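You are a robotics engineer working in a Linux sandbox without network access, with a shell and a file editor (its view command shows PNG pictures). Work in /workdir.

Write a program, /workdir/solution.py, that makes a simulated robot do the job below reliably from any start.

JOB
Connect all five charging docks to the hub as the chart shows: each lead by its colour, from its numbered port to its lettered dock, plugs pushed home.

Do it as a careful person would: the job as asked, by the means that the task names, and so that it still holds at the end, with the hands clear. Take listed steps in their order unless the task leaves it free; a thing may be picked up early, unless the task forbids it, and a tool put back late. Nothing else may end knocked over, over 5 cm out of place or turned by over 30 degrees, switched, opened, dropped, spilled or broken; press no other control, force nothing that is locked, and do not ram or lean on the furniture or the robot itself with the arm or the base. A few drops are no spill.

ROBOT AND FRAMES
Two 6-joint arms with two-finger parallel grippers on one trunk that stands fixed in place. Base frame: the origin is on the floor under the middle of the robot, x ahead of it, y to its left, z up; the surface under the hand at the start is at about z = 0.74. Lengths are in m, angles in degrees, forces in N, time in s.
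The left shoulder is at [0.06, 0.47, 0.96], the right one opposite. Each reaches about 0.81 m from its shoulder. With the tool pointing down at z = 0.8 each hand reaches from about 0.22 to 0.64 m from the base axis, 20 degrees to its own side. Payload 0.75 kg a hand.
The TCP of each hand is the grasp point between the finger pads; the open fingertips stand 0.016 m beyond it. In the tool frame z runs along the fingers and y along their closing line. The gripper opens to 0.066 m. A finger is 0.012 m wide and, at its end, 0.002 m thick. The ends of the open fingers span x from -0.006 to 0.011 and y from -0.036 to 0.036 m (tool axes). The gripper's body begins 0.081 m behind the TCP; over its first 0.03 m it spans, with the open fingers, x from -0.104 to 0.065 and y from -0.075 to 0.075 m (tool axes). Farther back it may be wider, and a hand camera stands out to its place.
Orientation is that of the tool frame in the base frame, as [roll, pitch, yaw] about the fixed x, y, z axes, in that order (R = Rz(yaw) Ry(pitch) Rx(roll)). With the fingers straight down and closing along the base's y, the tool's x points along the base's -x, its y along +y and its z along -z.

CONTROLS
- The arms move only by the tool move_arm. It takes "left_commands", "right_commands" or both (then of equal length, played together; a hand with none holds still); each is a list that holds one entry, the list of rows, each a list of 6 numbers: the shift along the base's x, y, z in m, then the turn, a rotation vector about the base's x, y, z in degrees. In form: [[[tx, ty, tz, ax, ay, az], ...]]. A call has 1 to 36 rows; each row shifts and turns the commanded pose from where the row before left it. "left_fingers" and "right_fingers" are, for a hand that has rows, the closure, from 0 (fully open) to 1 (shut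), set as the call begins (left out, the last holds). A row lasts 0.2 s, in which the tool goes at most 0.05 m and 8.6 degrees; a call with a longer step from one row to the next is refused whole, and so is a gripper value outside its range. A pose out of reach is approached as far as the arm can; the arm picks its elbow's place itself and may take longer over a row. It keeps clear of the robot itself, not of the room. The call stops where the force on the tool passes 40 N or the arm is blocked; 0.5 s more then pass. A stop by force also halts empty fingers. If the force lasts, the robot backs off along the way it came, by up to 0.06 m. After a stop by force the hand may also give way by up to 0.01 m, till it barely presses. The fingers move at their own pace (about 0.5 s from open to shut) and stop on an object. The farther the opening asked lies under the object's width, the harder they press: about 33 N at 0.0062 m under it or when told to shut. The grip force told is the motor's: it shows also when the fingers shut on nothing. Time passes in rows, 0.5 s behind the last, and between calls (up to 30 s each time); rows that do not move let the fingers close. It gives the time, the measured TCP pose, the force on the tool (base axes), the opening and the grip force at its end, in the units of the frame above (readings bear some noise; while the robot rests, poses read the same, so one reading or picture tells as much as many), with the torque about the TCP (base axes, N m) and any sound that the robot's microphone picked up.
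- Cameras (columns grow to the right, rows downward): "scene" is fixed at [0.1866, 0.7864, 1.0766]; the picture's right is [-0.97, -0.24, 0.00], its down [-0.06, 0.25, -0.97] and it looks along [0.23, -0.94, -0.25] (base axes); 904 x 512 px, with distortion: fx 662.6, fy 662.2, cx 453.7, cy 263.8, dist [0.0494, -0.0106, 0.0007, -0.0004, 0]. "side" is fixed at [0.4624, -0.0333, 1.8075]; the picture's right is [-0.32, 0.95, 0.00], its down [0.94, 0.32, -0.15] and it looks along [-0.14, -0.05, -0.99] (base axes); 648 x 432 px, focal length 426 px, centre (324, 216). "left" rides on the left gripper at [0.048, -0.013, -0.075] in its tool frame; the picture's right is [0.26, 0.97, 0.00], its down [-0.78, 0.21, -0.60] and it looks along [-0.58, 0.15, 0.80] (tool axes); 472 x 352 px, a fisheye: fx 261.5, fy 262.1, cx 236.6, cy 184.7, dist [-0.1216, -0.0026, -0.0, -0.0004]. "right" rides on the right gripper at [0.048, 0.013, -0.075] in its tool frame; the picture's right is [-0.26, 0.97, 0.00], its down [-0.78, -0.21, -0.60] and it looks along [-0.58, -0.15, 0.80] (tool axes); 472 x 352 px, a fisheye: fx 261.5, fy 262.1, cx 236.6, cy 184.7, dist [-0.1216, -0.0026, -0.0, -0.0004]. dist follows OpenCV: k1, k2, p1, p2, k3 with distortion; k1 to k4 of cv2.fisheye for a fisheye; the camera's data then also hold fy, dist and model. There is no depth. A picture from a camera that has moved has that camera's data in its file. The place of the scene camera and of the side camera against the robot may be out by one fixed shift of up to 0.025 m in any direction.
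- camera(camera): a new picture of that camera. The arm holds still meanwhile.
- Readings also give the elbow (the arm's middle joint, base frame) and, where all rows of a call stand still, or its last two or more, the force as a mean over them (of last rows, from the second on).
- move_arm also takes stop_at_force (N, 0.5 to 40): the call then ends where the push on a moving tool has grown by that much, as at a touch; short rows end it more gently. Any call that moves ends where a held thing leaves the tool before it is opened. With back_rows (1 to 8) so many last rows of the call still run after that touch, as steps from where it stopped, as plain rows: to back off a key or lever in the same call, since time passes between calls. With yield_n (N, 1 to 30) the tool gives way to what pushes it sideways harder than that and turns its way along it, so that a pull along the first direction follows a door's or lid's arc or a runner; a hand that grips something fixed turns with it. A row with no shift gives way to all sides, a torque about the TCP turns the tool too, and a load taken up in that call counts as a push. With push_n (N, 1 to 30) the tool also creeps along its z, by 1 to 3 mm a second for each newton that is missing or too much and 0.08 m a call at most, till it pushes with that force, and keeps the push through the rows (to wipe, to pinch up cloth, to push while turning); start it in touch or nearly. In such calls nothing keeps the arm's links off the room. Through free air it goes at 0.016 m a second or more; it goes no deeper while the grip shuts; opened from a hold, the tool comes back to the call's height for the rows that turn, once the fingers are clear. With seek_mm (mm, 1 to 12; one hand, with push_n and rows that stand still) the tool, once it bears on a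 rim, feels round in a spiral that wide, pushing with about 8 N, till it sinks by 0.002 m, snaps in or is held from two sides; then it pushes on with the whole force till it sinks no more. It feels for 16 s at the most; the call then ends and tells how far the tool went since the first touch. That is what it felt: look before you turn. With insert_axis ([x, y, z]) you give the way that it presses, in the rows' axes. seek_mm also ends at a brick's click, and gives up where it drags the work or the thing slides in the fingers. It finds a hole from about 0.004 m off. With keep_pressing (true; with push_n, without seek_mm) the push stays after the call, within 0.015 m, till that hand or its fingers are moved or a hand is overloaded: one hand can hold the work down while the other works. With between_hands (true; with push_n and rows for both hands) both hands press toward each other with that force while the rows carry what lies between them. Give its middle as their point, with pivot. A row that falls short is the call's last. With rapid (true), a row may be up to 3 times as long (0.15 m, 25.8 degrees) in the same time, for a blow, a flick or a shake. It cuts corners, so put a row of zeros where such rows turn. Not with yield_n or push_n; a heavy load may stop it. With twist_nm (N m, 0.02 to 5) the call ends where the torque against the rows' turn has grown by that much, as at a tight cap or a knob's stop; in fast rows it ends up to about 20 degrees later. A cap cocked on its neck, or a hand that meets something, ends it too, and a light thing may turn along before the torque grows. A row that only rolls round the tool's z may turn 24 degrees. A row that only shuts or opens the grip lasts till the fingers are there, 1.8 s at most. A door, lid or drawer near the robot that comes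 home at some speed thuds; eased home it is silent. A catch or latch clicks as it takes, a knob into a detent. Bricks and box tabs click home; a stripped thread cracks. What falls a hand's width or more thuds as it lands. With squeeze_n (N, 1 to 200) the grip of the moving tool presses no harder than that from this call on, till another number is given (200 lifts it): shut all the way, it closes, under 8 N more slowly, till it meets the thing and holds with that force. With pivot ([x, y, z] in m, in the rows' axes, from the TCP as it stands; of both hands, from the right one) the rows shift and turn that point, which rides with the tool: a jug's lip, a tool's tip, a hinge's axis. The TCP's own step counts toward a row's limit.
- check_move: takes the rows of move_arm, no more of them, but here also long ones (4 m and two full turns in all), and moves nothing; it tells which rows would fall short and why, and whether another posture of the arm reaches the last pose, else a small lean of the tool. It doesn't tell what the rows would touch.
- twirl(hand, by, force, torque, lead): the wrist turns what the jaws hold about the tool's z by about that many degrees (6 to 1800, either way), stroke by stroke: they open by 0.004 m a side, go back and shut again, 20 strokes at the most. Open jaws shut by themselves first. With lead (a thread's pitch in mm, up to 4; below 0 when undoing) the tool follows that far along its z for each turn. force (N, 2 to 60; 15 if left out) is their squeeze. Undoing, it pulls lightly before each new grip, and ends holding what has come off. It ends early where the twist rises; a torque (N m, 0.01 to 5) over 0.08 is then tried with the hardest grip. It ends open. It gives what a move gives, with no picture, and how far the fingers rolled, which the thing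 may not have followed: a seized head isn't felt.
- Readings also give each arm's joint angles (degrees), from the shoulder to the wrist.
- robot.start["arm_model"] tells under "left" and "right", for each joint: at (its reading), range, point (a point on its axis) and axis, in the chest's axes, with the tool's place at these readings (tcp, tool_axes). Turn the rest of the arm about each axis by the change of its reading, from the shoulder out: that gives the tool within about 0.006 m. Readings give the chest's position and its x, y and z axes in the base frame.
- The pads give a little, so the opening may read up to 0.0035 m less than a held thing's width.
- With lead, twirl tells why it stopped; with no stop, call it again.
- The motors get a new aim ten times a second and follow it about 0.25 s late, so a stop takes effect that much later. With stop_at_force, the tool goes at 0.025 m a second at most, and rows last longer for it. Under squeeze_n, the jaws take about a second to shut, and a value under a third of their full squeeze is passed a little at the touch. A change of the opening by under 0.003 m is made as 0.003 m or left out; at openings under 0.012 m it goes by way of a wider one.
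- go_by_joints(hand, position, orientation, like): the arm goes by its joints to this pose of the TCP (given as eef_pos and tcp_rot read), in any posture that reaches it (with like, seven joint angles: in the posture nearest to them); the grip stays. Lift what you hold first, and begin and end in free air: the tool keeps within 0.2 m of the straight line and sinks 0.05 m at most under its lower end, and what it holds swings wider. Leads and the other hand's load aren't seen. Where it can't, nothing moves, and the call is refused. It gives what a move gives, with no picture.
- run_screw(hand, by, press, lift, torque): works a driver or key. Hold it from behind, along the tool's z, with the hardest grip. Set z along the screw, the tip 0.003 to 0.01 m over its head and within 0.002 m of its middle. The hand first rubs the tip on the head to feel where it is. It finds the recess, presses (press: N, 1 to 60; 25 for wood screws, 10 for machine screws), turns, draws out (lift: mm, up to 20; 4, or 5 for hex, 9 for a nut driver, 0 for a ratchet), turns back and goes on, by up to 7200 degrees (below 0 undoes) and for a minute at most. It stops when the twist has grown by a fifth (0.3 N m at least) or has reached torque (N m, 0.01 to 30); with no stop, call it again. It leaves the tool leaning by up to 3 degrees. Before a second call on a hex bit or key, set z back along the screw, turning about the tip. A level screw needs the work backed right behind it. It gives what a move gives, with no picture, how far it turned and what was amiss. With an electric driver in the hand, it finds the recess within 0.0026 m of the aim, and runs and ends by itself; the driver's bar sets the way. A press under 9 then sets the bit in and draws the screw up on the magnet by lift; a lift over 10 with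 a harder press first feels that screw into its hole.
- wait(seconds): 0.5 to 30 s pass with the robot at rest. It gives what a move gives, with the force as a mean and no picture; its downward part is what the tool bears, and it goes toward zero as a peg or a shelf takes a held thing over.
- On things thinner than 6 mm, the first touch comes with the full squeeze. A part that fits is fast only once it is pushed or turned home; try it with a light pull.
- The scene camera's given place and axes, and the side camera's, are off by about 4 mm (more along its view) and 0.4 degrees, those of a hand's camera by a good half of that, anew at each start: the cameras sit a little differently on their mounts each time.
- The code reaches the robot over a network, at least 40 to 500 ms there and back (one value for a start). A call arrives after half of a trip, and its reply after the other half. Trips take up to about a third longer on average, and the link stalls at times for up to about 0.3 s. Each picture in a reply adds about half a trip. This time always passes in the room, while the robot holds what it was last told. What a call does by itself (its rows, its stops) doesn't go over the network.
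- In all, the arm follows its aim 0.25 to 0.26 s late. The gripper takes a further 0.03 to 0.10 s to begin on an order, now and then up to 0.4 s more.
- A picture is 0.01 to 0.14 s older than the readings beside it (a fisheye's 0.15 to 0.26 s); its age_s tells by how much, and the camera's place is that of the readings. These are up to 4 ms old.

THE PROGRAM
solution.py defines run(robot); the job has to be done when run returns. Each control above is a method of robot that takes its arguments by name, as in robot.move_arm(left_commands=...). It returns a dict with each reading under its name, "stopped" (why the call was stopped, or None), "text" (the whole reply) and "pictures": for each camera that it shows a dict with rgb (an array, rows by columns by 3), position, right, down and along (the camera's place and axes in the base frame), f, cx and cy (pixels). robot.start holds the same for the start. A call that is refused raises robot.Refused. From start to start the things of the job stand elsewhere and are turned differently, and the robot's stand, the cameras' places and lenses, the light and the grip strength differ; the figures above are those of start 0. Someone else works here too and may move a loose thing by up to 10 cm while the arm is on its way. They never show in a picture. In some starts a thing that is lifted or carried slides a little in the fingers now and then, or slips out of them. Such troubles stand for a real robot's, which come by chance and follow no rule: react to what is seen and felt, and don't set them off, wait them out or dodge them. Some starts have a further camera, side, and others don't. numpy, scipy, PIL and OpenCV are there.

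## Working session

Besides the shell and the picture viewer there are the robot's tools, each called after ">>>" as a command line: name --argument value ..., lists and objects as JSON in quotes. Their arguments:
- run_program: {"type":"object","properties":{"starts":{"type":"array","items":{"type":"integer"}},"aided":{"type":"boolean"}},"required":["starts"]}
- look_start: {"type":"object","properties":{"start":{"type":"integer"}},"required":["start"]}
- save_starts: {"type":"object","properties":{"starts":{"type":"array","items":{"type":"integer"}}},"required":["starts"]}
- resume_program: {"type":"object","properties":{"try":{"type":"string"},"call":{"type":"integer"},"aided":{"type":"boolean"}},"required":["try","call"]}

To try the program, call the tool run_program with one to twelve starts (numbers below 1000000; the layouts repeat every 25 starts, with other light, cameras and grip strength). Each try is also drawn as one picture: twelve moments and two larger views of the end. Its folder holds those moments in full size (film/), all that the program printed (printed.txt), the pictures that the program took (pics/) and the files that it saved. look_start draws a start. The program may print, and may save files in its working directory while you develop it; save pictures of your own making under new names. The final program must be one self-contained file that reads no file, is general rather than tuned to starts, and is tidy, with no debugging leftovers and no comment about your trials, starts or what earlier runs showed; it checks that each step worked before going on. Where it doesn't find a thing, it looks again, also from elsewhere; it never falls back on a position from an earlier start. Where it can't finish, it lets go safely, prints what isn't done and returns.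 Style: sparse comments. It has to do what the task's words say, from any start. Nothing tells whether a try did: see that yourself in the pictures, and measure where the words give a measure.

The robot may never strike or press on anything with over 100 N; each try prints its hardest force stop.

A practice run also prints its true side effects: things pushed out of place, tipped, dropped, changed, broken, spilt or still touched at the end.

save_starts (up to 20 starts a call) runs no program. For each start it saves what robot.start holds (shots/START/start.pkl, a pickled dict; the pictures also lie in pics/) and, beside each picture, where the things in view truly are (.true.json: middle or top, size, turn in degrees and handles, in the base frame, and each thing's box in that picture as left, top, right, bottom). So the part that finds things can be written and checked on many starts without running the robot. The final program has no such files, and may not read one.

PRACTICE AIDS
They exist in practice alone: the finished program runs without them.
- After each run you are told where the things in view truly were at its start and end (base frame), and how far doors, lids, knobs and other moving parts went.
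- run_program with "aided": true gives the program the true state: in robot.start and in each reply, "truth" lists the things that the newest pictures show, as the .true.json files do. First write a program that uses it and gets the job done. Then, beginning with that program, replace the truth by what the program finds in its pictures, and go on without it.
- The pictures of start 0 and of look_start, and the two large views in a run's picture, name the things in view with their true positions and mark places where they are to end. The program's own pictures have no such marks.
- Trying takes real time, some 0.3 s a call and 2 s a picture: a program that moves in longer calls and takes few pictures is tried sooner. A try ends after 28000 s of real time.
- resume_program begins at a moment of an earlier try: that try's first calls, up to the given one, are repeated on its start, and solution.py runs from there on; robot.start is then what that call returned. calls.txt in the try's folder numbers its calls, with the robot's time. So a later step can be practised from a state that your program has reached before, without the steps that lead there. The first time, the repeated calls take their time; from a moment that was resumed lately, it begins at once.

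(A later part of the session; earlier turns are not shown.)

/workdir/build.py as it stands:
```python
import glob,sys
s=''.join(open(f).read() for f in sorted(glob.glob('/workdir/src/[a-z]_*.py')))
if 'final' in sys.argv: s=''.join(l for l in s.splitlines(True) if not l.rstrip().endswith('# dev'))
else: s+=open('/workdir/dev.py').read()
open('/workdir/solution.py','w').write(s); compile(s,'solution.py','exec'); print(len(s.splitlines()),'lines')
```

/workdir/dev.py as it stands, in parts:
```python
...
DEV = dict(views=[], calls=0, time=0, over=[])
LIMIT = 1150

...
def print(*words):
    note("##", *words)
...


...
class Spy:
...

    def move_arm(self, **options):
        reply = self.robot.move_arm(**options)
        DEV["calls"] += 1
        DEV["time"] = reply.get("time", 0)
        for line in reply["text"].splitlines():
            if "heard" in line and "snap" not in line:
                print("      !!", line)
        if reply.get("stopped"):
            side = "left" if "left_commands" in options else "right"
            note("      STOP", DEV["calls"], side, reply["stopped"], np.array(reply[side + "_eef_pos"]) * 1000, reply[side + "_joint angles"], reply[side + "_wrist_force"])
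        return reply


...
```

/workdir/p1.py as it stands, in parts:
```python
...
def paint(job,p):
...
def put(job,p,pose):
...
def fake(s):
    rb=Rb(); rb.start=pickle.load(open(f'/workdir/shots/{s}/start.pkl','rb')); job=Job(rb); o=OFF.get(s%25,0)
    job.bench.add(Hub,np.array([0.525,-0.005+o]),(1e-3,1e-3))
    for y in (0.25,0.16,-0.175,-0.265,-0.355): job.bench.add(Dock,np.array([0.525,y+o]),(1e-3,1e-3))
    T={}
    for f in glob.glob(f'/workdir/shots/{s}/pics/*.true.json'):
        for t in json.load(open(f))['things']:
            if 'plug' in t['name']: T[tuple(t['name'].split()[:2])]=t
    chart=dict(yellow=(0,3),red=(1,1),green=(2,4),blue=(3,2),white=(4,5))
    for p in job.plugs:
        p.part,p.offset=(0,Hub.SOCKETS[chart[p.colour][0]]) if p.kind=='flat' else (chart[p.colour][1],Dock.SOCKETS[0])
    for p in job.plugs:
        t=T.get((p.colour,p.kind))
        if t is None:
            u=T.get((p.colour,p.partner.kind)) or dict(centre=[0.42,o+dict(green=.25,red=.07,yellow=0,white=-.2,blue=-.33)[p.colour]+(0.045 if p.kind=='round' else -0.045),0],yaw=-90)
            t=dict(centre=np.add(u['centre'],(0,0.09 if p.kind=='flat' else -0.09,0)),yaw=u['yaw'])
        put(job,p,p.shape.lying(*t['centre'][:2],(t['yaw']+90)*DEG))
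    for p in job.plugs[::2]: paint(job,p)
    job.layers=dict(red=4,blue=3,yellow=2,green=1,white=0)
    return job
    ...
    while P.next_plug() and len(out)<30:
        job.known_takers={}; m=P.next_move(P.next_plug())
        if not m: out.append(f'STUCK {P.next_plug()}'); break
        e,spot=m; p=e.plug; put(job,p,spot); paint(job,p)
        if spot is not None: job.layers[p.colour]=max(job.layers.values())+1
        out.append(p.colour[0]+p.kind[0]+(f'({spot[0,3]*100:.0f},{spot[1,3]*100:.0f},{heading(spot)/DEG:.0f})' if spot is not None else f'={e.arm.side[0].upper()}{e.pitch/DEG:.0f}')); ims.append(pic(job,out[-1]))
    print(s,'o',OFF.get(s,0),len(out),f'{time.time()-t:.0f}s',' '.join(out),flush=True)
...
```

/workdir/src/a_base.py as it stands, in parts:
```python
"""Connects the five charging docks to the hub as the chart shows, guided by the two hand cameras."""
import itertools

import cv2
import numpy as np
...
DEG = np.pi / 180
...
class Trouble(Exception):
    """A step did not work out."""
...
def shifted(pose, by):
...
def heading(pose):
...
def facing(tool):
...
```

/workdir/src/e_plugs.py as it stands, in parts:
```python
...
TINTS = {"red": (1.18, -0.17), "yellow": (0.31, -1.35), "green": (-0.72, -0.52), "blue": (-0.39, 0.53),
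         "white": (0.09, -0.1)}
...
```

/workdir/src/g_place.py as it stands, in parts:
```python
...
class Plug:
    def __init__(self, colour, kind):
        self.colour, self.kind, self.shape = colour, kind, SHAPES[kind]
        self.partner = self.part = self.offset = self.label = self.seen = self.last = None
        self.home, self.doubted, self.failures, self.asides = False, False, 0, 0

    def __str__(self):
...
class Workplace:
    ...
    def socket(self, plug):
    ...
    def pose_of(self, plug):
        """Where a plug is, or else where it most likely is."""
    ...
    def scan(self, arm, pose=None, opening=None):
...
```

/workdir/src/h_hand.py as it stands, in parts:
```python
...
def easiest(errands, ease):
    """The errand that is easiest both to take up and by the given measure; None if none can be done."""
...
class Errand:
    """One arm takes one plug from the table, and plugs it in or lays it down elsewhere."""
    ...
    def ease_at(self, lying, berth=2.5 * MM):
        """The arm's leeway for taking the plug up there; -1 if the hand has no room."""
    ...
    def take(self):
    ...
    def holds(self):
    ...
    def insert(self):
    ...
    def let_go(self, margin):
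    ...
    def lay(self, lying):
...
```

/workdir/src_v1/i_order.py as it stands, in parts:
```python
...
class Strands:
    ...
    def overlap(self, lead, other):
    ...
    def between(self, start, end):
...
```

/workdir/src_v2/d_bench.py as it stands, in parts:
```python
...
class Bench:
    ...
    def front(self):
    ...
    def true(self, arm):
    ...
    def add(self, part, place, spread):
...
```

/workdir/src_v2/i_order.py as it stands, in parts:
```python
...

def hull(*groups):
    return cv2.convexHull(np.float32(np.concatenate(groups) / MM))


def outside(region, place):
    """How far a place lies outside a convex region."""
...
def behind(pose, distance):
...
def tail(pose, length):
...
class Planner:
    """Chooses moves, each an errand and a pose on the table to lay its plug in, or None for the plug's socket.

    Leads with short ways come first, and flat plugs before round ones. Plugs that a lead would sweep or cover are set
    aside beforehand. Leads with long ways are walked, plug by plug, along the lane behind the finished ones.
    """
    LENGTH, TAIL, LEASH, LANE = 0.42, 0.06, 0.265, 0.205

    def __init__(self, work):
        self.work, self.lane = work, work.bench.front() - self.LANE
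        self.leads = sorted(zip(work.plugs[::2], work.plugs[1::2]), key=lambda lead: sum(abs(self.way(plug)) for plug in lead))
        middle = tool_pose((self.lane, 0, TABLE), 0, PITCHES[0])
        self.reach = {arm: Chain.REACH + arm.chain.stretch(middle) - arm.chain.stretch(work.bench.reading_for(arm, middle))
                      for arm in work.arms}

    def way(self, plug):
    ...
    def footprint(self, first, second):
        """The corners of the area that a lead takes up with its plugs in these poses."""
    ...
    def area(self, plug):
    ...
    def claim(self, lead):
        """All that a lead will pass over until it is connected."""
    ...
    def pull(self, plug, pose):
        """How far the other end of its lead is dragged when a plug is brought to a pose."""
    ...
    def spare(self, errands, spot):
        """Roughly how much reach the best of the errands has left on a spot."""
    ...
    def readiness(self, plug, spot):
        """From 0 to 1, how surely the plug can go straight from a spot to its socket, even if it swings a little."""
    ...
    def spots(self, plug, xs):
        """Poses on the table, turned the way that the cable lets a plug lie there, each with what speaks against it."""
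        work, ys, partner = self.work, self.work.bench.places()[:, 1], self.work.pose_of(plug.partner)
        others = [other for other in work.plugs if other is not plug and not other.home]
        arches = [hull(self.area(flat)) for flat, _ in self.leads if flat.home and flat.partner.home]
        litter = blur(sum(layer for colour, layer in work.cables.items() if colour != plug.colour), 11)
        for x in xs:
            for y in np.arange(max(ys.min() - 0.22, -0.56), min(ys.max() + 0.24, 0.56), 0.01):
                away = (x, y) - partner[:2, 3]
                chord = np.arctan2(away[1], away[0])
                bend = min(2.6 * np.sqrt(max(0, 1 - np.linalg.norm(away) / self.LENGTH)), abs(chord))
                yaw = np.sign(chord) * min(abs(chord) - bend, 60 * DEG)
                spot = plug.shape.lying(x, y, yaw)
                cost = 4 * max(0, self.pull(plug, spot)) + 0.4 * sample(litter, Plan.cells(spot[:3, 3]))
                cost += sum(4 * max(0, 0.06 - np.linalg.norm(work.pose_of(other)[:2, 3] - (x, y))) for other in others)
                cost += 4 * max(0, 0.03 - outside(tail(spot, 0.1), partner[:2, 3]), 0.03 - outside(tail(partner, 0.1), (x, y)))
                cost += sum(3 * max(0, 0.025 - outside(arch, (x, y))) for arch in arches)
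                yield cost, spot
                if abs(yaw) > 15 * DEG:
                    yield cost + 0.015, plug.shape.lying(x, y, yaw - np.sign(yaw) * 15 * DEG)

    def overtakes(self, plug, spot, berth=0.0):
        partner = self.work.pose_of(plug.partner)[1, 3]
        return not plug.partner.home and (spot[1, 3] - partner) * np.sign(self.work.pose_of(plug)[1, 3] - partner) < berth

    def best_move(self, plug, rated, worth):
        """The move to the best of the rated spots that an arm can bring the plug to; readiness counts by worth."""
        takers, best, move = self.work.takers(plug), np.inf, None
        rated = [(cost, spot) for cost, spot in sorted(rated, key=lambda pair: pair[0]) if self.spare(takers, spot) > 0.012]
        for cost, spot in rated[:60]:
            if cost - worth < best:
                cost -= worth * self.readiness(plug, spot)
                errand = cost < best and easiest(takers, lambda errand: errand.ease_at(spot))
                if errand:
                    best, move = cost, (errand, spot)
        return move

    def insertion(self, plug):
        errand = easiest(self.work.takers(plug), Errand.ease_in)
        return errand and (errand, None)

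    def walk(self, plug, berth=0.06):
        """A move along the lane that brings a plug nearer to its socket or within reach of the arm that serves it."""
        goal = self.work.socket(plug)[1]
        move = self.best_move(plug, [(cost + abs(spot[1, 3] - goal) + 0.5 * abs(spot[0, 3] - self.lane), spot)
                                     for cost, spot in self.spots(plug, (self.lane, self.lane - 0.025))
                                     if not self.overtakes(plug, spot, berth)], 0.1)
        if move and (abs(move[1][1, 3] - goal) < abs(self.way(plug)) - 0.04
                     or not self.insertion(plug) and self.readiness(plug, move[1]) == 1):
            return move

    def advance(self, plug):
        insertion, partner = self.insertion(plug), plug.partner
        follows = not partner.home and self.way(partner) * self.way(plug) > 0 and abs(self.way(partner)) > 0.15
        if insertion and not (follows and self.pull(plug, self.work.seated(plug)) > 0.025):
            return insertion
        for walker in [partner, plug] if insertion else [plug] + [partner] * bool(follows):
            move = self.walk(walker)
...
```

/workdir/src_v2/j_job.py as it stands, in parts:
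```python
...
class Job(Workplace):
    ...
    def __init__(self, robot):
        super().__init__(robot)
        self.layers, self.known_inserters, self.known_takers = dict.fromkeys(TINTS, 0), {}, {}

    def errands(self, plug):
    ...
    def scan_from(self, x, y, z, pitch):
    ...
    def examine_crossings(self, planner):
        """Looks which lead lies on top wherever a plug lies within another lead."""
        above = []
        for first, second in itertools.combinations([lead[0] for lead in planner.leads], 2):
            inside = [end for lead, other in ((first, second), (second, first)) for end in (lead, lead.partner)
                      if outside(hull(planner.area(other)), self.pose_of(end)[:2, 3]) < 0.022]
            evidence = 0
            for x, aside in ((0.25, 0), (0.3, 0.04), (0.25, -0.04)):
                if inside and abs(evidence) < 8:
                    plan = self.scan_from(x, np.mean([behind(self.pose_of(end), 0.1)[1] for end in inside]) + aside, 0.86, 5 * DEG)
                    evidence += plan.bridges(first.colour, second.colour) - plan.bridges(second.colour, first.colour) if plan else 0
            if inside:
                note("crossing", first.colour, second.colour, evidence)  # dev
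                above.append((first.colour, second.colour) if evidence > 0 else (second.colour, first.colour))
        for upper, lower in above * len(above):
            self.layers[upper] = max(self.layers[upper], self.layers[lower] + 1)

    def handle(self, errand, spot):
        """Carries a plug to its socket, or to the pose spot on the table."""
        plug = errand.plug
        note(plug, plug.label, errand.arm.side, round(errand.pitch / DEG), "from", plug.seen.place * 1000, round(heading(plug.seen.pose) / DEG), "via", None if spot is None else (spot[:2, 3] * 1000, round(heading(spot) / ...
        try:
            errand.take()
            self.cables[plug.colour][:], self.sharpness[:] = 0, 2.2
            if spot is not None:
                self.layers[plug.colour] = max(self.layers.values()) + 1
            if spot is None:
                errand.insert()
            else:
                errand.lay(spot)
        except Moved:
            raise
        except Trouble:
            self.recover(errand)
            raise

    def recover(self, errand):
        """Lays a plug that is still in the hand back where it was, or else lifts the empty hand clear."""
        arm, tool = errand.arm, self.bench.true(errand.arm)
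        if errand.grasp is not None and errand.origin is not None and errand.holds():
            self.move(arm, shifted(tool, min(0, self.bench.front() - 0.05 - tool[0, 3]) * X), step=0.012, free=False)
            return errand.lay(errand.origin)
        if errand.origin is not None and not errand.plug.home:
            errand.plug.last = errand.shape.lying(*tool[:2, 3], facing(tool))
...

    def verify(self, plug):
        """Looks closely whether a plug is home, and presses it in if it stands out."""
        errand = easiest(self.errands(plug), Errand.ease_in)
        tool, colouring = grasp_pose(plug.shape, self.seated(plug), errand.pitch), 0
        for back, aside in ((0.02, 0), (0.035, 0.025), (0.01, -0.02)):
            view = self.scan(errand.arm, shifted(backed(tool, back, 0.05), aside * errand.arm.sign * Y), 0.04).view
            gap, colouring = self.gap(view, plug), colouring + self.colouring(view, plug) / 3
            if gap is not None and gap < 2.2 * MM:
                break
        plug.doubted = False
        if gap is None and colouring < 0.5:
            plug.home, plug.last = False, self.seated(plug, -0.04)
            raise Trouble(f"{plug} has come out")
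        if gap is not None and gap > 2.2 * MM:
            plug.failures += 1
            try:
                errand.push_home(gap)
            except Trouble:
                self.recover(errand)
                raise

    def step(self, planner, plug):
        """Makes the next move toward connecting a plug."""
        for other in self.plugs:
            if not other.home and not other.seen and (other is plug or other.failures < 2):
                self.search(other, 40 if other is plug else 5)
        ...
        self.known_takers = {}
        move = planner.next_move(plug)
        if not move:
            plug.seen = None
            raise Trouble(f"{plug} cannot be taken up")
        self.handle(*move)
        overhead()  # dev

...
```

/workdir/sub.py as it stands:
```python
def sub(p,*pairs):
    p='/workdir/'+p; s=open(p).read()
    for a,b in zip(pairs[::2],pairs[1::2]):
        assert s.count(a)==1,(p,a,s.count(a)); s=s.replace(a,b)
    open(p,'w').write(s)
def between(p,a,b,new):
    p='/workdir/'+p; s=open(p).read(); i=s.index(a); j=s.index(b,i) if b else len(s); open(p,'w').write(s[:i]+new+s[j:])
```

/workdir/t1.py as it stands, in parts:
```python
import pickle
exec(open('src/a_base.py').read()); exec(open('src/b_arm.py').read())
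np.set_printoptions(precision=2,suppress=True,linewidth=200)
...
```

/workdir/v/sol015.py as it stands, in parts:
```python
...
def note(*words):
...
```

```bash
cd /workdir; python3 - <<'EOF'
from sub import *
sub('src/a_base.py','import itertools\n','import itertools\nfrom collections import namedtuple\n')
sub('src/g_place.py','''        self.home, self.doubted, self.failures, self.asides = False, False, 0, 0
''','''        self.home, self.doubted, self.failures, self.asides, self.tried = False, False, 0, 0, []
''')
sub('src/i_order.py','''def hull(*groups):''','''Move = namedtuple("Move", "errand spot ready", defaults=(None, 0))


def hull(*groups):''',
'''    """Chooses moves, each an errand and a pose on the table to lay its plug in, or None for the plug's socket.
''','''    """Chooses moves, each an errand and a spot on the table to lay its plug on, or None for the plug's socket.
''',
'''        self.work, self.lane = work, work.bench.front() - self.LANE
''','''        self.work, self.lane, self.waiting = work, work.bench.front() - self.LANE, set()
''')
between('src/i_order.py','                away = (x, y) - partner','                cost = 4 * max','''                away = (x, y) - partner[:2, 3]
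                chord, span = np.arctan2(away[1], away[0]), min(np.linalg.norm(away), 0.33)
                slack = 1 - span / self.LENGTH
                friction = np.interp(span, (0.16, 0.21), (18, -12 if plug.partner.home else -4)) * DEG
                spot = plug.shape.lying(x, y, np.sign(chord) * max(0, abs(chord) - slack ** 0.5 * (2 + 0.3 * slack) - friction))
''')
between('src/i_order.py','                yield cost, spot\n',None,'''                yield cost, spot

    def overtakes(self, plug, spot, berth=0.0):
        partner = self.work.pose_of(plug.partner)[1, 3]
        return not plug.partner.home and (spot[1, 3] - partner) * np.sign(self.work.pose_of(plug)[1, 3] - partner) < berth

    def in_order(self, plug):
        """Whether a lead's ends lie the same way round as their sockets, so that they need not cross."""
        now, final = (place(plug)[1, 3] - place(plug.partner)[1, 3] for place in (self.work.pose_of, self.work.seated))
        return now * final > 0

    def best_move(self, plug, rated, worth):
        """The move to the best of the rated spots that an arm can bring the plug to; readiness counts by worth."""
        takers, best, move = self.work.takers(plug), np.inf, None
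        rated = [(cost, spot) for cost, spot in sorted(rated, key=lambda pair: pair[0]) if self.spare(takers, spot) > 0.012]
        for cost, spot in rated[:70]:
            if cost - worth < best:
                ready = self.readiness(plug, spot)
                for limit in (70, 45) if cost - worth * ready < best else ():
                    lying = plug.shape.lying(*spot[:2, 3], np.clip(heading(spot), -limit * DEG, limit * DEG))
                    errand = easiest(takers, lambda errand: errand.ease_at(lying))
                    if errand:
                        best, move = cost - worth * ready, Move(errand, lying, ready)
                    if errand or abs(heading(spot)) < 45 * DEG:
                        break
        return move

    def insertion(self, plug):
        errand = easiest(self.work.takers(plug), Errand.ease_in)
        return errand and Move(errand)

    def walk(self, plug, berth=0.06):
        """A move along the lane that brings a plug nearer to its socket or within reach of the arm that serves it."""
        goal = self.work.socket(plug)[1]
        move = self.best_move(plug, [(cost + abs(spot[1, 3] - goal) + 0.5 * abs(spot[0, 3] - self.lane), spot)
                                     for cost, spot in self.spots(plug, self.lane + np.array([-0.025, 0, 0.03]))
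                                     if not self.overtakes(plug, spot, berth)
                                     and all(abs(spot[1, 3] - y) > 0.035 for y in plug.tried)], 0.1)
        if move and (abs(move.spot[1, 3] - goal) < abs(self.way(plug)) - 0.04 or move.ready == 1 and not self.insertion(plug)):
            return move

    def advance(self, plug):
        """The next move of a plug, or of its lead's other end where that has to go first."""
        insertion, partner, seated = self.insertion(plug), plug.partner, self.work.seated(plug)
        follows = not partner.home and self.way(partner) * self.way(plug) > 0 and abs(self.way(partner)) > 0.15
        early = self.pull(plug, seated) > 0.025 or self.in_order(plug) and self.overtakes(plug, seated, -0.015)
        if insertion and not (follows and early):
            return insertion
        for walker in [partner, plug] if insertion else [plug] + [partner] * bool(follows):
            move = self.walk(walker)
            if move:
                return move
        move = insertion or not self.in_order(plug) and self.walk(plug, -1)
        if not move and not partner.home and self.pull(partner, self.work.seated(partner)) < 0.025:
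            move = self.insertion(partner)
        return move or self.walk(plug, -1) or not partner.home and self.walk(partner, -1)

    def lies_under(self, plug, other):
        """Whether a plug's lead lies under that of another."""
        return (self.work.upper.get(frozenset((plug.colour, other.colour))) == other.colour
                and cv2.intersectConvexConvex(hull(self.area(plug)), hull(self.area(other)))[0] > 0)

    def in_the_way(self, move):
        """The loose plugs that a move would sweep or cover, the outermost first."""
        work, plug = self.work, move.errand.plug
        target = work.seated(plug) if move.spot is None else move.spot
        after = self.footprint(target, work.pose_of(plug.partner))
        found = [other for other in work.plugs if other.seen and other.colour != plug.colour and outside(
            hull(after) if self.lies_under(other, plug) else hull(after, self.area(plug)), other.seen.place) < 0.022]
        if plug.partner.seen and move.spot is None and outside(tail(target, 0.14), plug.partner.seen.place) < 0.03:
            found.append(plug.partner)
        return sorted(found, key=lambda other: -abs(other.seen.place[1] - after[:, 1].mean()))

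    def uncover(self, plug):
        """A move that draws another lead off to one side, so that lifting the plug will not hook the two together."""
        work = self.work
        for lead in self.leads:
            if (lead[0].colour in self.waiting or not self.lies_under(plug, lead[0])
                    or outside(hull(self.area(lead[0])), plug.seen.place) > 0.008):
                continue
            self.waiting.add(plug.colour)
            own = np.array([work.pose_of(end)[1, 3] for end in (plug, plug.partner)])
            side = np.sign(sum(work.pose_of(end)[1, 3] for end in lead) - own.sum() + 0.4 * self.way(lead[0]))
            near, far = sorted(lead, key=lambda end: side * work.pose_of(end)[1, 3])
            limits = {far: max(side * own) + 0.11, near: max(side * own) + 0.045}
            ends = [end for end in limits if end.seen and (end is near or side * end.seen.place[1] < limits[end] - 0.02)]
            for end in ends[::-1]:
                if self.next_plug() in lead and side * work.socket(end)[1] > limits[end]:
                    return self.cleared(self.advance(end))
            for end in ends:
                return self.set_aside(end, lambda y: side * y > limits[end])

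    def set_aside(self, plug, allowed=None):
        """A move that takes a plug out of the way of the leads before it, or first what lies on its lead."""
        work, here, due = self.work, plug.seen.place, self.next_plug()
        if plug.asides > 2:
            return None
        others = [other for other in work.plugs if other.seen and other.colour != plug.colour]
        rank = {lead[0].colour: rank for rank, lead in enumerate(self.leads)}
        move = self.uncover(plug)
        for other in sorted(others, key=lambda other: -abs(other.seen.place[1] - here[1])):
            if (not move and rank[other.colour] > rank[plug.colour] and self.lies_under(plug, other)
                    and outside(hull(self.area(plug)), other.seen.place) < 0.015):
                move = self.set_aside(other)
        if move:
            return move
        claims = [self.claim(lead) for lead in self.leads[:rank[plug.colour]] if not all(end.home for end in lead)]
        if plug is due.partner and not allowed:
            claims.append(tail(work.seated(due), 0.14))
        tops = [hull(self.area(other)) for other in others if other.kind == "flat" and self.lies_under(plug, other)]
        rated = []
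        for cost, spot in self.spots(plug, self.lane + np.array([-0.04, -0.02, 0, 0.04, 0.08, 0.12])):
            place, covered = spot[:2, 3], hull(self.footprint(spot, work.pose_of(plug.partner)))
            if not allowed or allowed(place[1]):
                cost += np.linalg.norm(place - here[:2]) + 0.12 * self.overtakes(plug, spot) + 0.03 * abs(heading(spot))
                cost += sum(6 * max(0, 0.04 - outside(claim, place)) for claim in claims)
                cost += 0.06 * sum(outside(top, place) < 0.01 for top in tops)
                cost += sum(0.2 if other.colour in self.waiting else 0.06 for other in others
                            if outside(covered, other.seen.place) < 0.015)
                rated.append((cost, spot))
        move = self.best_move(plug, rated, 0.04)
        if move and np.linalg.norm(move.spot[:2, 3] - here[:2]) > 0.015:
            plug.asides += 1
            return move

    def cleared(self, move):
        """The move, or one that has to come before it."""
        first = move and self.uncover(move.errand.plug)
        for other in self.in_the_way(move) if move else []:
            if not first and other.colour not in self.waiting:
                first = self.set_aside(other)
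        return first or move

    def next_plug(self):
        return next((plug for lead in self.leads for plug in lead if not plug.home), None)

    def next_move(self):
        self.waiting.clear()
        return self.cleared(self.advance(self.next_plug()))

    def note_lift(self, plug):
        """A lifted lead comes down on top of the others, unless it still runs under one."""
        plug.partner.tried = []
        for other, _ in self.leads:
            if other.colour != plug.colour and not self.lies_under(plug, other):
                self.work.upper[frozenset((plug.colour, other.colour))] = plug.colour
''')
sub('src/j_job.py','''        self.layers, self.known_inserters, self.known_takers = dict.fromkeys(TINTS, 0), {}, {}
''','''        self.upper, self.known_inserters, self.known_takers = {}, {}, {}
''',
'''        move = planner.next_move(plug)
        if not move:
            plug.seen = None
            raise Trouble(f"{plug} cannot be taken up")
        self.handle(*move)
''','''        move = planner.next_move()
        if not move:
            plug.seen, plug.tried = None, []
            raise Trouble(f"{plug} cannot be taken up")
        self.handle(planner, move.errand, move.spot)
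''')
between('src/j_job.py','        above = []\n','    def verify','''        for first, second in itertools.combinations([lead[0] for lead in planner.leads], 2):
            inside = [end for lead, other in ((first, second), (second, first)) for end in (lead, lead.partner)
                      if outside(hull(planner.area(other)), self.pose_of(end)[:2, 3]) < 0.022]
            evidence = 0
            for x, aside in ((0.25, 0), (0.3, 0.04), (0.25, -0.04)):
                if inside and abs(evidence) < 0.4:
                    plan = self.scan_from(x, np.mean([behind(self.pose_of(end), 0.1)[1] for end in inside]) + aside, 0.86, 5 * DEG)
                    evidence += plan.overlap(first.colour, second.colour) if plan else 0
            if inside: note("crossing", first.colour, second.colour, f"{evidence:.2f}")  # dev
            if abs(evidence) > 0.1:
                self.upper[frozenset((first.colour, second.colour))] = (first if evidence > 0 else second).colour

    def handle(self, planner, errand, spot):
        """Carries a plug to its socket, or to the pose spot on the table."""
        plug = errand.plug
        note(plug, plug.label, errand.arm.side, round(errand.pitch / DEG), "from", plug.seen.place * 1000, round(heading(plug.seen.pose) / DEG), "via", None if spot is None else (spot[:2, 3] * 1000, round(heading(spot) / DEG)))  # dev
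        try:
            errand.take()
            planner.note_lift(plug)
            self.cables[plug.colour][:], self.sharpness[:] = 0, 2.2
            if spot is None:
                errand.insert()
            else:
                errand.lay(spot)
                plug.tried.append(spot[1, 3])
        except Moved:
            raise
        except Trouble:
            self.recover(errand)
            raise

    def recover(self, errand):
        """Lays a plug that is still in the hand back where it was, or else lifts the empty hand clear."""
        arm, plug, tool = errand.arm, errand.plug, self.bench.true(errand.arm)
        if errand.grasp is not None and errand.origin is not None and errand.holds():
            self.move(arm, shifted(tool, min(0, self.bench.front() - 0.05 - tool[0, 3]) * X), step=0.012, free=False)
            return errand.lay(errand.origin)
        if errand.origin is not None and not plug.home:
            plug.last = errand.shape.lying(*tool[:2, 3], facing(tool))
            plug.home = np.linalg.norm(tool[:3, 3] - self.socket(plug)) < 0.06
        plug.doubted = plug.home
        errand.let_go(Errand.TIGHT_MARGIN)
        self.scan(arm)

''')
# offline simulation with spring-back and dragging
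between('p1.py','    job.layers=','def pic','''    UP={1:'rg',4:'rg',5:'wb',11:'wb',18:'wb yr',8:'yr',9:'yr',17:'yr',24:'bw gr',10:'ry',12:'ry',3:'ry'}; N={c[0]:c for c in TINTS}
    for a,b in ('gr','ry','yw','wb'): job.upper[frozenset((N[a],N[b]))]=N[(a,b)[FLIP]]
    for a,b in UP.get(s%25,'').split()*(FLIP==0): job.upper[frozenset((N[a],N[b]))]=N[a]
    return job
import os
FLIP=int(os.environ.get('FLIP',0)); dice=np.random.default_rng(FLIP)
def settle(job,p,spot):
    put(job,p,spot); q=p.partner
    for a,b in ((q,p),(p,q)):
        if a.home: continue
        A,B=job.pose_of(a),job.pose_of(b); d=A[:2,3]-B[:2,3]; n=np.linalg.norm(d); xy=B[:2,3]+d*min(1,0.335/n); n=min(n,0.335); ch=np.arctan2(d[1],d[0]); sl=1-n/0.42
        nat=np.sign(ch)*max(0,abs(ch)-sl**.5*(2+.3*sl)+(n>0.19)*(12 if b.home else 4)*DEG); h=heading(A)
        tol=np.interp(n,(0.16,0.21),(19,3))*DEG*(1 if a is p else 1.5)
        put(job,a,a.shape.lying(*xy,np.clip(h,nat-tol,nat+tol)+dice.normal()*4*DEG*(a is p or n>0.2)))
    paint(job,p)
''')
sub('p1.py','m=P.next_move(P.next_plug())','m=P.next_move()','''e,spot=m; p=e.plug; put(job,p,spot); paint(job,p)
        if spot is not None: job.layers[p.colour]=max(job.layers.values())+1
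''','''e,spot,_=m; p=e.plug; hook=[l[0].colour[0] for l in P.leads if P.lies_under(p,l[0]) and outside(hull(P.area(l[0])),p.seen.place)<0]; P.note_lift(p); settle(job,p,spot)
        if spot is not None: p.tried.append(spot[1,3])
        if hook: out.append('HOOK'+hook[0])
''')
EOF
python3 build.py; (python3 p1.py 1 4 5 8 9 11 > v/pa.txt 2>&1 &  python3 p1.py 17 18 24 0 2 10 > v/pb.txt 2>&1; wait); cat v/pa.txt v/pb.txt
```

```text
1981 lines
1 o -0.05 21 10s rr(44,9,0) yf=L34 wf(44,-27,0) yr=R22 wf=R22 bf(44,-44,0) wr=R15 rf(32,-2,-23) rf=R34 gr(28,18,-49) rr=L22 gr(32,-4,-50) gf(32,2,0) gr(32,-27,-27) gf=R22 gr=R22 bf(32,-17,57) br(32,-23,0) bf=R15 br(32,11,70) br=L22
4 o 0 18 8s rr(32,9,-43) yf=L22 wf(36,-22,29) yr=R22 wf=R15 bf(32,-36,0) wr=R22 rf=L28 gf(44,29,0) gr(28,14,-56) rr=L22 gr(32,0,-57) gf=L40 gr=R22 bf(32,-7,46) br(32,-13,0) bf=R22 br=L28
5 o 0 21 10s rr(32,9,-21) yf=L22 wf(30,-21,54) yr=R22 wf=R8 br(30,-33,-4) wr(32,-17,-70) bf(30,-26,0) wr=R22 rf=L28 gr(44,29,-11) rr=L22 bf(32,-4,24) bf=R22 br(32,16,70) br=L22 gr(32,9,-70) gf(32,16,0) gr(32,-14,-30) gf=L40 gr=R22
8 o 0 22 14s rf(40,11,0) wf(36,-22,7) yr=R22 yf(44,-10,4) rr(28,1,-23) yf(32,7,70) yf=L22 wf=R22 bf(32,-38,56) wr=R22 rf=L28 gr(44,29,-6) rr=L22 bf(32,-12,63) bf(32,-7,64) br(32,-14,0) bf=R22 br=L34 gr(32,7,-64) gr(32,0,-66) gf=L40 gr=R22
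9 o -0.1 23 11s rf(40,0,0) wf(30,-28,35) yr=R22 yf(44,-21,7) wf(30,-30,42) rr(28,-10,-23) yf=R22 wf=R8 bf(32,-46,46) wr=R15 rf=R22 gf(44,19,0) gr(30,14,-41) rr=L22 gr(32,-11,-59) gf(32,-5,0) gf=R22 gr=R22 bf(32,-22,53) br(32,-28,0) bf=R8 br(32,6,70) br=L22
11 o 0 20 8s rr(40,11,-19) yf=L22 wf(30,-15,67) yr=R22 wf=R15 br(32,-35,0) wr(40,-17,-20) bf(28,-29,0) HOOKy wr=R22 rf=L22 gr(36,29,-36) rr=L22 bf(32,-6,27) br(32,-12,0) bf=R22 br=L28 gr(32,-3,-55) gf=L40 gr=R15
17 o 0 20 11s wf=R22 bf(32,-36,0) wr=R22 yr(32,-16,-68) yf(44,1,0) rr(40,11,0) yf=L22 yr=R22 rf=L28 gr(44,29,0) rr=L22 gr(32,1,-53) gr(32,-3,-52) gf=L40 gr=R15 bf(32,-11,45) bf(32,-7,46) br(32,-13,0) bf=R22 br=L28
18 o 0.1 23 12s rf(36,21,41) yr=R34 yf(44,-0,6) rr(28,12,-6) yf=L22 br(40,-29,0) wf(32,3,52) wr(32,-5,0) wf=L28 rr(32,14,0) bf(30,-20,16) wr=R22 rf=L22 gf(44,40,0) gr(30,30,-36) rr=L22 gr(32,10,-59) gf=L22 gr=R22 bf(32,1,48) br(30,-5,0) bf=L22 br=L22
24 o 0 20 12s rr(32,10,-33) yf=L28 wf(30,-16,26) yr=R22 bf(44,-40,0) wf=R15 br(32,-35,34) wr=R22 gr(44,29,0) rf=L28 gf(30,29,59) rr=L22 br(32,-10,59) bf(32,-16,0) br(32,14,30) bf=R22 br=L22 gf=L40 gr(32,-18,-70) gr=R22
0 o -0.05 21 12s rr(40,6,0) yf=L28 wf(28,-20,23) yr=R22 wf=R28 bf(30,-38,19) wr=R15 rf(32,-2,-8) rf=R34 gr(44,24,0) rr=L22 bf(32,-14,42) br(32,-20,0) bf=R15 br(32,11,70) br=L22 gr(32,-2,-47) gf(32,4,0) gr(32,-26,-30) gf=R22 gr=R22
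2 o 0 18 9s rr(36,11,-37) yf=L34 yr=R22 wf=R22 bf(40,-40,27) wr=R22 rf=L28 gr(30,25,-30) rr=L22 gr(32,0,-44) gf=L40 gr=R22 bf(32,-15,61) bf(32,-11,65) br(32,-19,0) bf=R22 br(32,16,70) br=L22
10 o 0.05 18 8s rr(44,16,0) yf=L22 wf(32,-14,15) yr=R22 wf=R28 bf(44,-34,5) wr=R22 rf=L22 gr(44,34,0) rr=L22 gr(32,2,-47) gf=L22 gr(32,-21,-70) gr=R22 bf(30,-10,70) br(32,-16,0) bf=R40 br=L40
```

```bash
cd /workdir; python3 - <<'EOF'
from sub import *
sub('src/i_order.py','''        for walker in [partner, plug] if insertion else [plug] + [partner] * bool(follows):
''','''        for walker in [plug] if not follows else [partner, plug] if insertion or plug.tried else [plug, partner]:
''')
sub('dev.py','''            if "heard" in line and "snap" not in line:''','''            if "heard" in line and "snap" not in line or "out of reach" in line:''',
'LIMIT = 1150','LIMIT = 1200',
'''    def move_arm(self, **options):''','''    def go_by_joints(self, **options):
        print("      !! go_by_joints")
        return self.robot.go_by_joints(**options)

    def move_arm(self, **options):''')
EOF
python3 build.py; (FLIP=1 python3 p1.py 3 6 7 12 13 14 15 > v/pa.txt 2>&1 &  FLIP=1 python3 p1.py 16 19 20 21 22 23 > v/pb.txt 2>&1; wait); cat v/pa.txt v/pb.txt
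```

```text
1985 lines
3 o 0 18 8s wf=R22 bf(36,-41,40) wr=R22 rr(28,-7,-33) yf=L22 yr(32,-18,-70) yr=R22 rf=L28 rr=L22 bf(32,-8,57) br(32,-14,0) bf=R22 br=L34 gf(32,35,43) gr(32,1,-39) gr(32,-3,-39) gf=L40 gr=R15
6 o 0 22 14s wf(28,3,37) rr(44,10,0) yf(35,6,16) wf(28,12,49) yf=L22 wr(32,-20,-30) yr=R22 wf=R22 bf(30,-31,17) wr=R22 rf=L28 gr(40,29,-0) rr=L22 bf(32,-7,53) br(32,-13,0) bf=R22 br=L34 gr(32,7,-51) gr(32,2,-61) gr(32,-2,-59) gf=L40 gr=R8
7 o 0 21 13s wr(44,-22,0) wf(30,-16,39) yr=R22 yf(44,-1,13) yf(32,7,70) rr(40,10,-2) yf=L22 wf=R15 bf(44,-39,0) wr=R22 rf=L28 gf(44,29,0) gr(30,25,-44) rr=L22 gr(32,0,-57) gf=L40 gr=R22 bf(32,-8,54) br(32,-14,0) bf=R22 br=L34
12 o 0.1 21 9s wf=L34 bf(36,-29,0) wr=R22 yr(32,-7,-52) yf(44,8,0) rr(32,20,-11) yf=L22 yr=R22 rf=L22 gr(40,40,-2) rr=L22 gr(32,18,-56) gr(32,14,-62) gf(32,20,0) gr(32,-9,-27) gf=L22 gr=R22 bf(32,-1,54) br(32,-7,0) bf=L22 br=L22
13 o 0 19 11s wf(36,-23,28) yf(32,6,50) rr(36,11,-34) yf=L22 yr=R22 wf=R15 bf(40,-40,0) wr=R22 rf=L22 gr(28,22,-38) rr=L22 gr(32,-4,-56) gf=L40 gr=R15 bf(32,-17,52) br(32,-23,0) bf=R34 br(32,16,70) br=L22
14 o 0 17 8s rr(30,8,-15) yf=L28 wf(40,-22,0) yr=R22 wf=R22 bf(32,-37,34) wr=R22 rf=L28 gr(32,29,-42) rr=L22 gr(32,-4,-53) gf=L40 gr=R15 bf(32,-5,49) br(32,-11,0) bf=R22 br=L22
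15 o 0 18 10s rr(40,10,0) yf=L22 wf(32,-22,39) yr=R22 wf=R8 bf(44,-40,0) wr=R22 rf=L28 gf(44,29,5) gr(32,-1,-59) rr=L22 gf=L40 gr=R8 bf(32,-15,46) br(32,-21,0) bf=R22 br(32,16,70) br=L22
16 o -0.05 22 10s yf(32,3,44) rr(40,6,-34) yf=L28 wf(36,-27,0) yr=R22 wf=R22 bf(40,-45,0) wr=R15 rf(32,-2,-8) rf=R34 rr=L22 bf(32,-22,52) br(32,-28,0) bf=R8 br(32,11,70) br=L22 gr(32,5,-70) gf(32,14,0) gr(30,-15,-33) gf(32,-6,0) gf=R22 gr=R22
19 o 0 18 8s rr(44,11,0) yf=L22 bf(30,-33,-22) wf(40,-21,24) yr=R22 wf=R15 br(28,-28,0) wr=R22 rf=L28 rr=L22 br(32,-1,33) bf=R22 br(32,16,70) br=L22 gr(32,1,-55) gr(32,-3,-54) gf=L40 gr=R15
20 o 0.05 18 8s rr(44,17,0) yf=L22 yr=R22 bf(28,-26,32) wf=R28 br(40,-34,0) wr=R22 rf=L22 gr(36,35,-11) rr=L22 bf(32,-3,51) br(32,-9,0) bf=R40 br=L22 gr(32,10,-48) gr(32,6,-56) gf=L22 gr=R22
21 o 0 18 9s yf(32,8,47) rr(40,12,-31) yf=L22 wf(40,-22,17) yr=R22 wf=R15 bf(32,-36,38) wr=R22 rf=L28 rr=L22 bf(32,-8,60) br(32,-14,0) bf=R22 br=L34 gf(32,34,38) gr(32,0,-39) gf=L40 gr=R22
22 o 0 18 8s rr(36,11,-3) yf=L22 wf(36,-22,15) yr=R22 wf=R15 bf(32,-34,3) wr=R22 rf=L22 gr(40,28,0) rr=L22 gr(32,-3,-44) gf=L40 gr=R15 bf(32,-15,38) br(32,-21,0) bf=R22 br(32,16,70) br=L22
23 o -0.05 22 10s yf(32,2,33) rr(40,5,-18) yf=L34 yr=R22 br(40,-45,0) bf(28,-24,44) wf=R15 wr=R15 rf(32,-2,-11) rf=R34 rr=L22 br(32,-30,0) bf(32,-9,7) bf=R22 br(32,11,70) br=L22 gr(32,6,-61) gf(32,12,0) gr(30,-13,-23) gf(32,-6,0) gf=R22 gr=R22
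```

```bash
cd /workdir; python3 - <<'EOF'
from sub import *
sub('src/i_order.py','''        for walker in [plug] if not follows else [partner, plug] if insertion or plug.tried else [plug, partner]:
''','''        walkers = [partner, plug] if insertion else [plug] + [partner] * bool(follows)
        for walker in sorted(walkers, key=lambda walker: len(walker.tried)):
''')
EOF
python3 build.py; python3 p1.py 3 17 | cut -c1-400
```

```text
1986 lines
3 o 0 21 10s wf=R22 bf(36,-41,40) wr=R22 rf(40,17,0) rr(28,-7,-48) yf=L22 yr(32,-18,-70) rr(28,1,-37) yr=R22 rf=L28 rr=L22 bf(32,-8,57) br(32,-14,0) bf=R22 br=L34 gf(32,35,43) gr(32,1,-39) gf(32,7,0) gr(32,-22,-27) gf=R34 gr=R22
17 o 0 20 12s wf=R22 bf(32,-36,0) wr=R22 yr(32,-16,-68) yf(44,1,0) rr(40,11,0) yf=L22 yr=R22 rf=L28 gr(44,29,0) rr=L22 gr(32,1,-53) gf(32,7,0) gr(32,-23,-30) gf=R34 gr=R22 bf(32,-11,45) br(32,-17,0) bf=R22 br=L40
```

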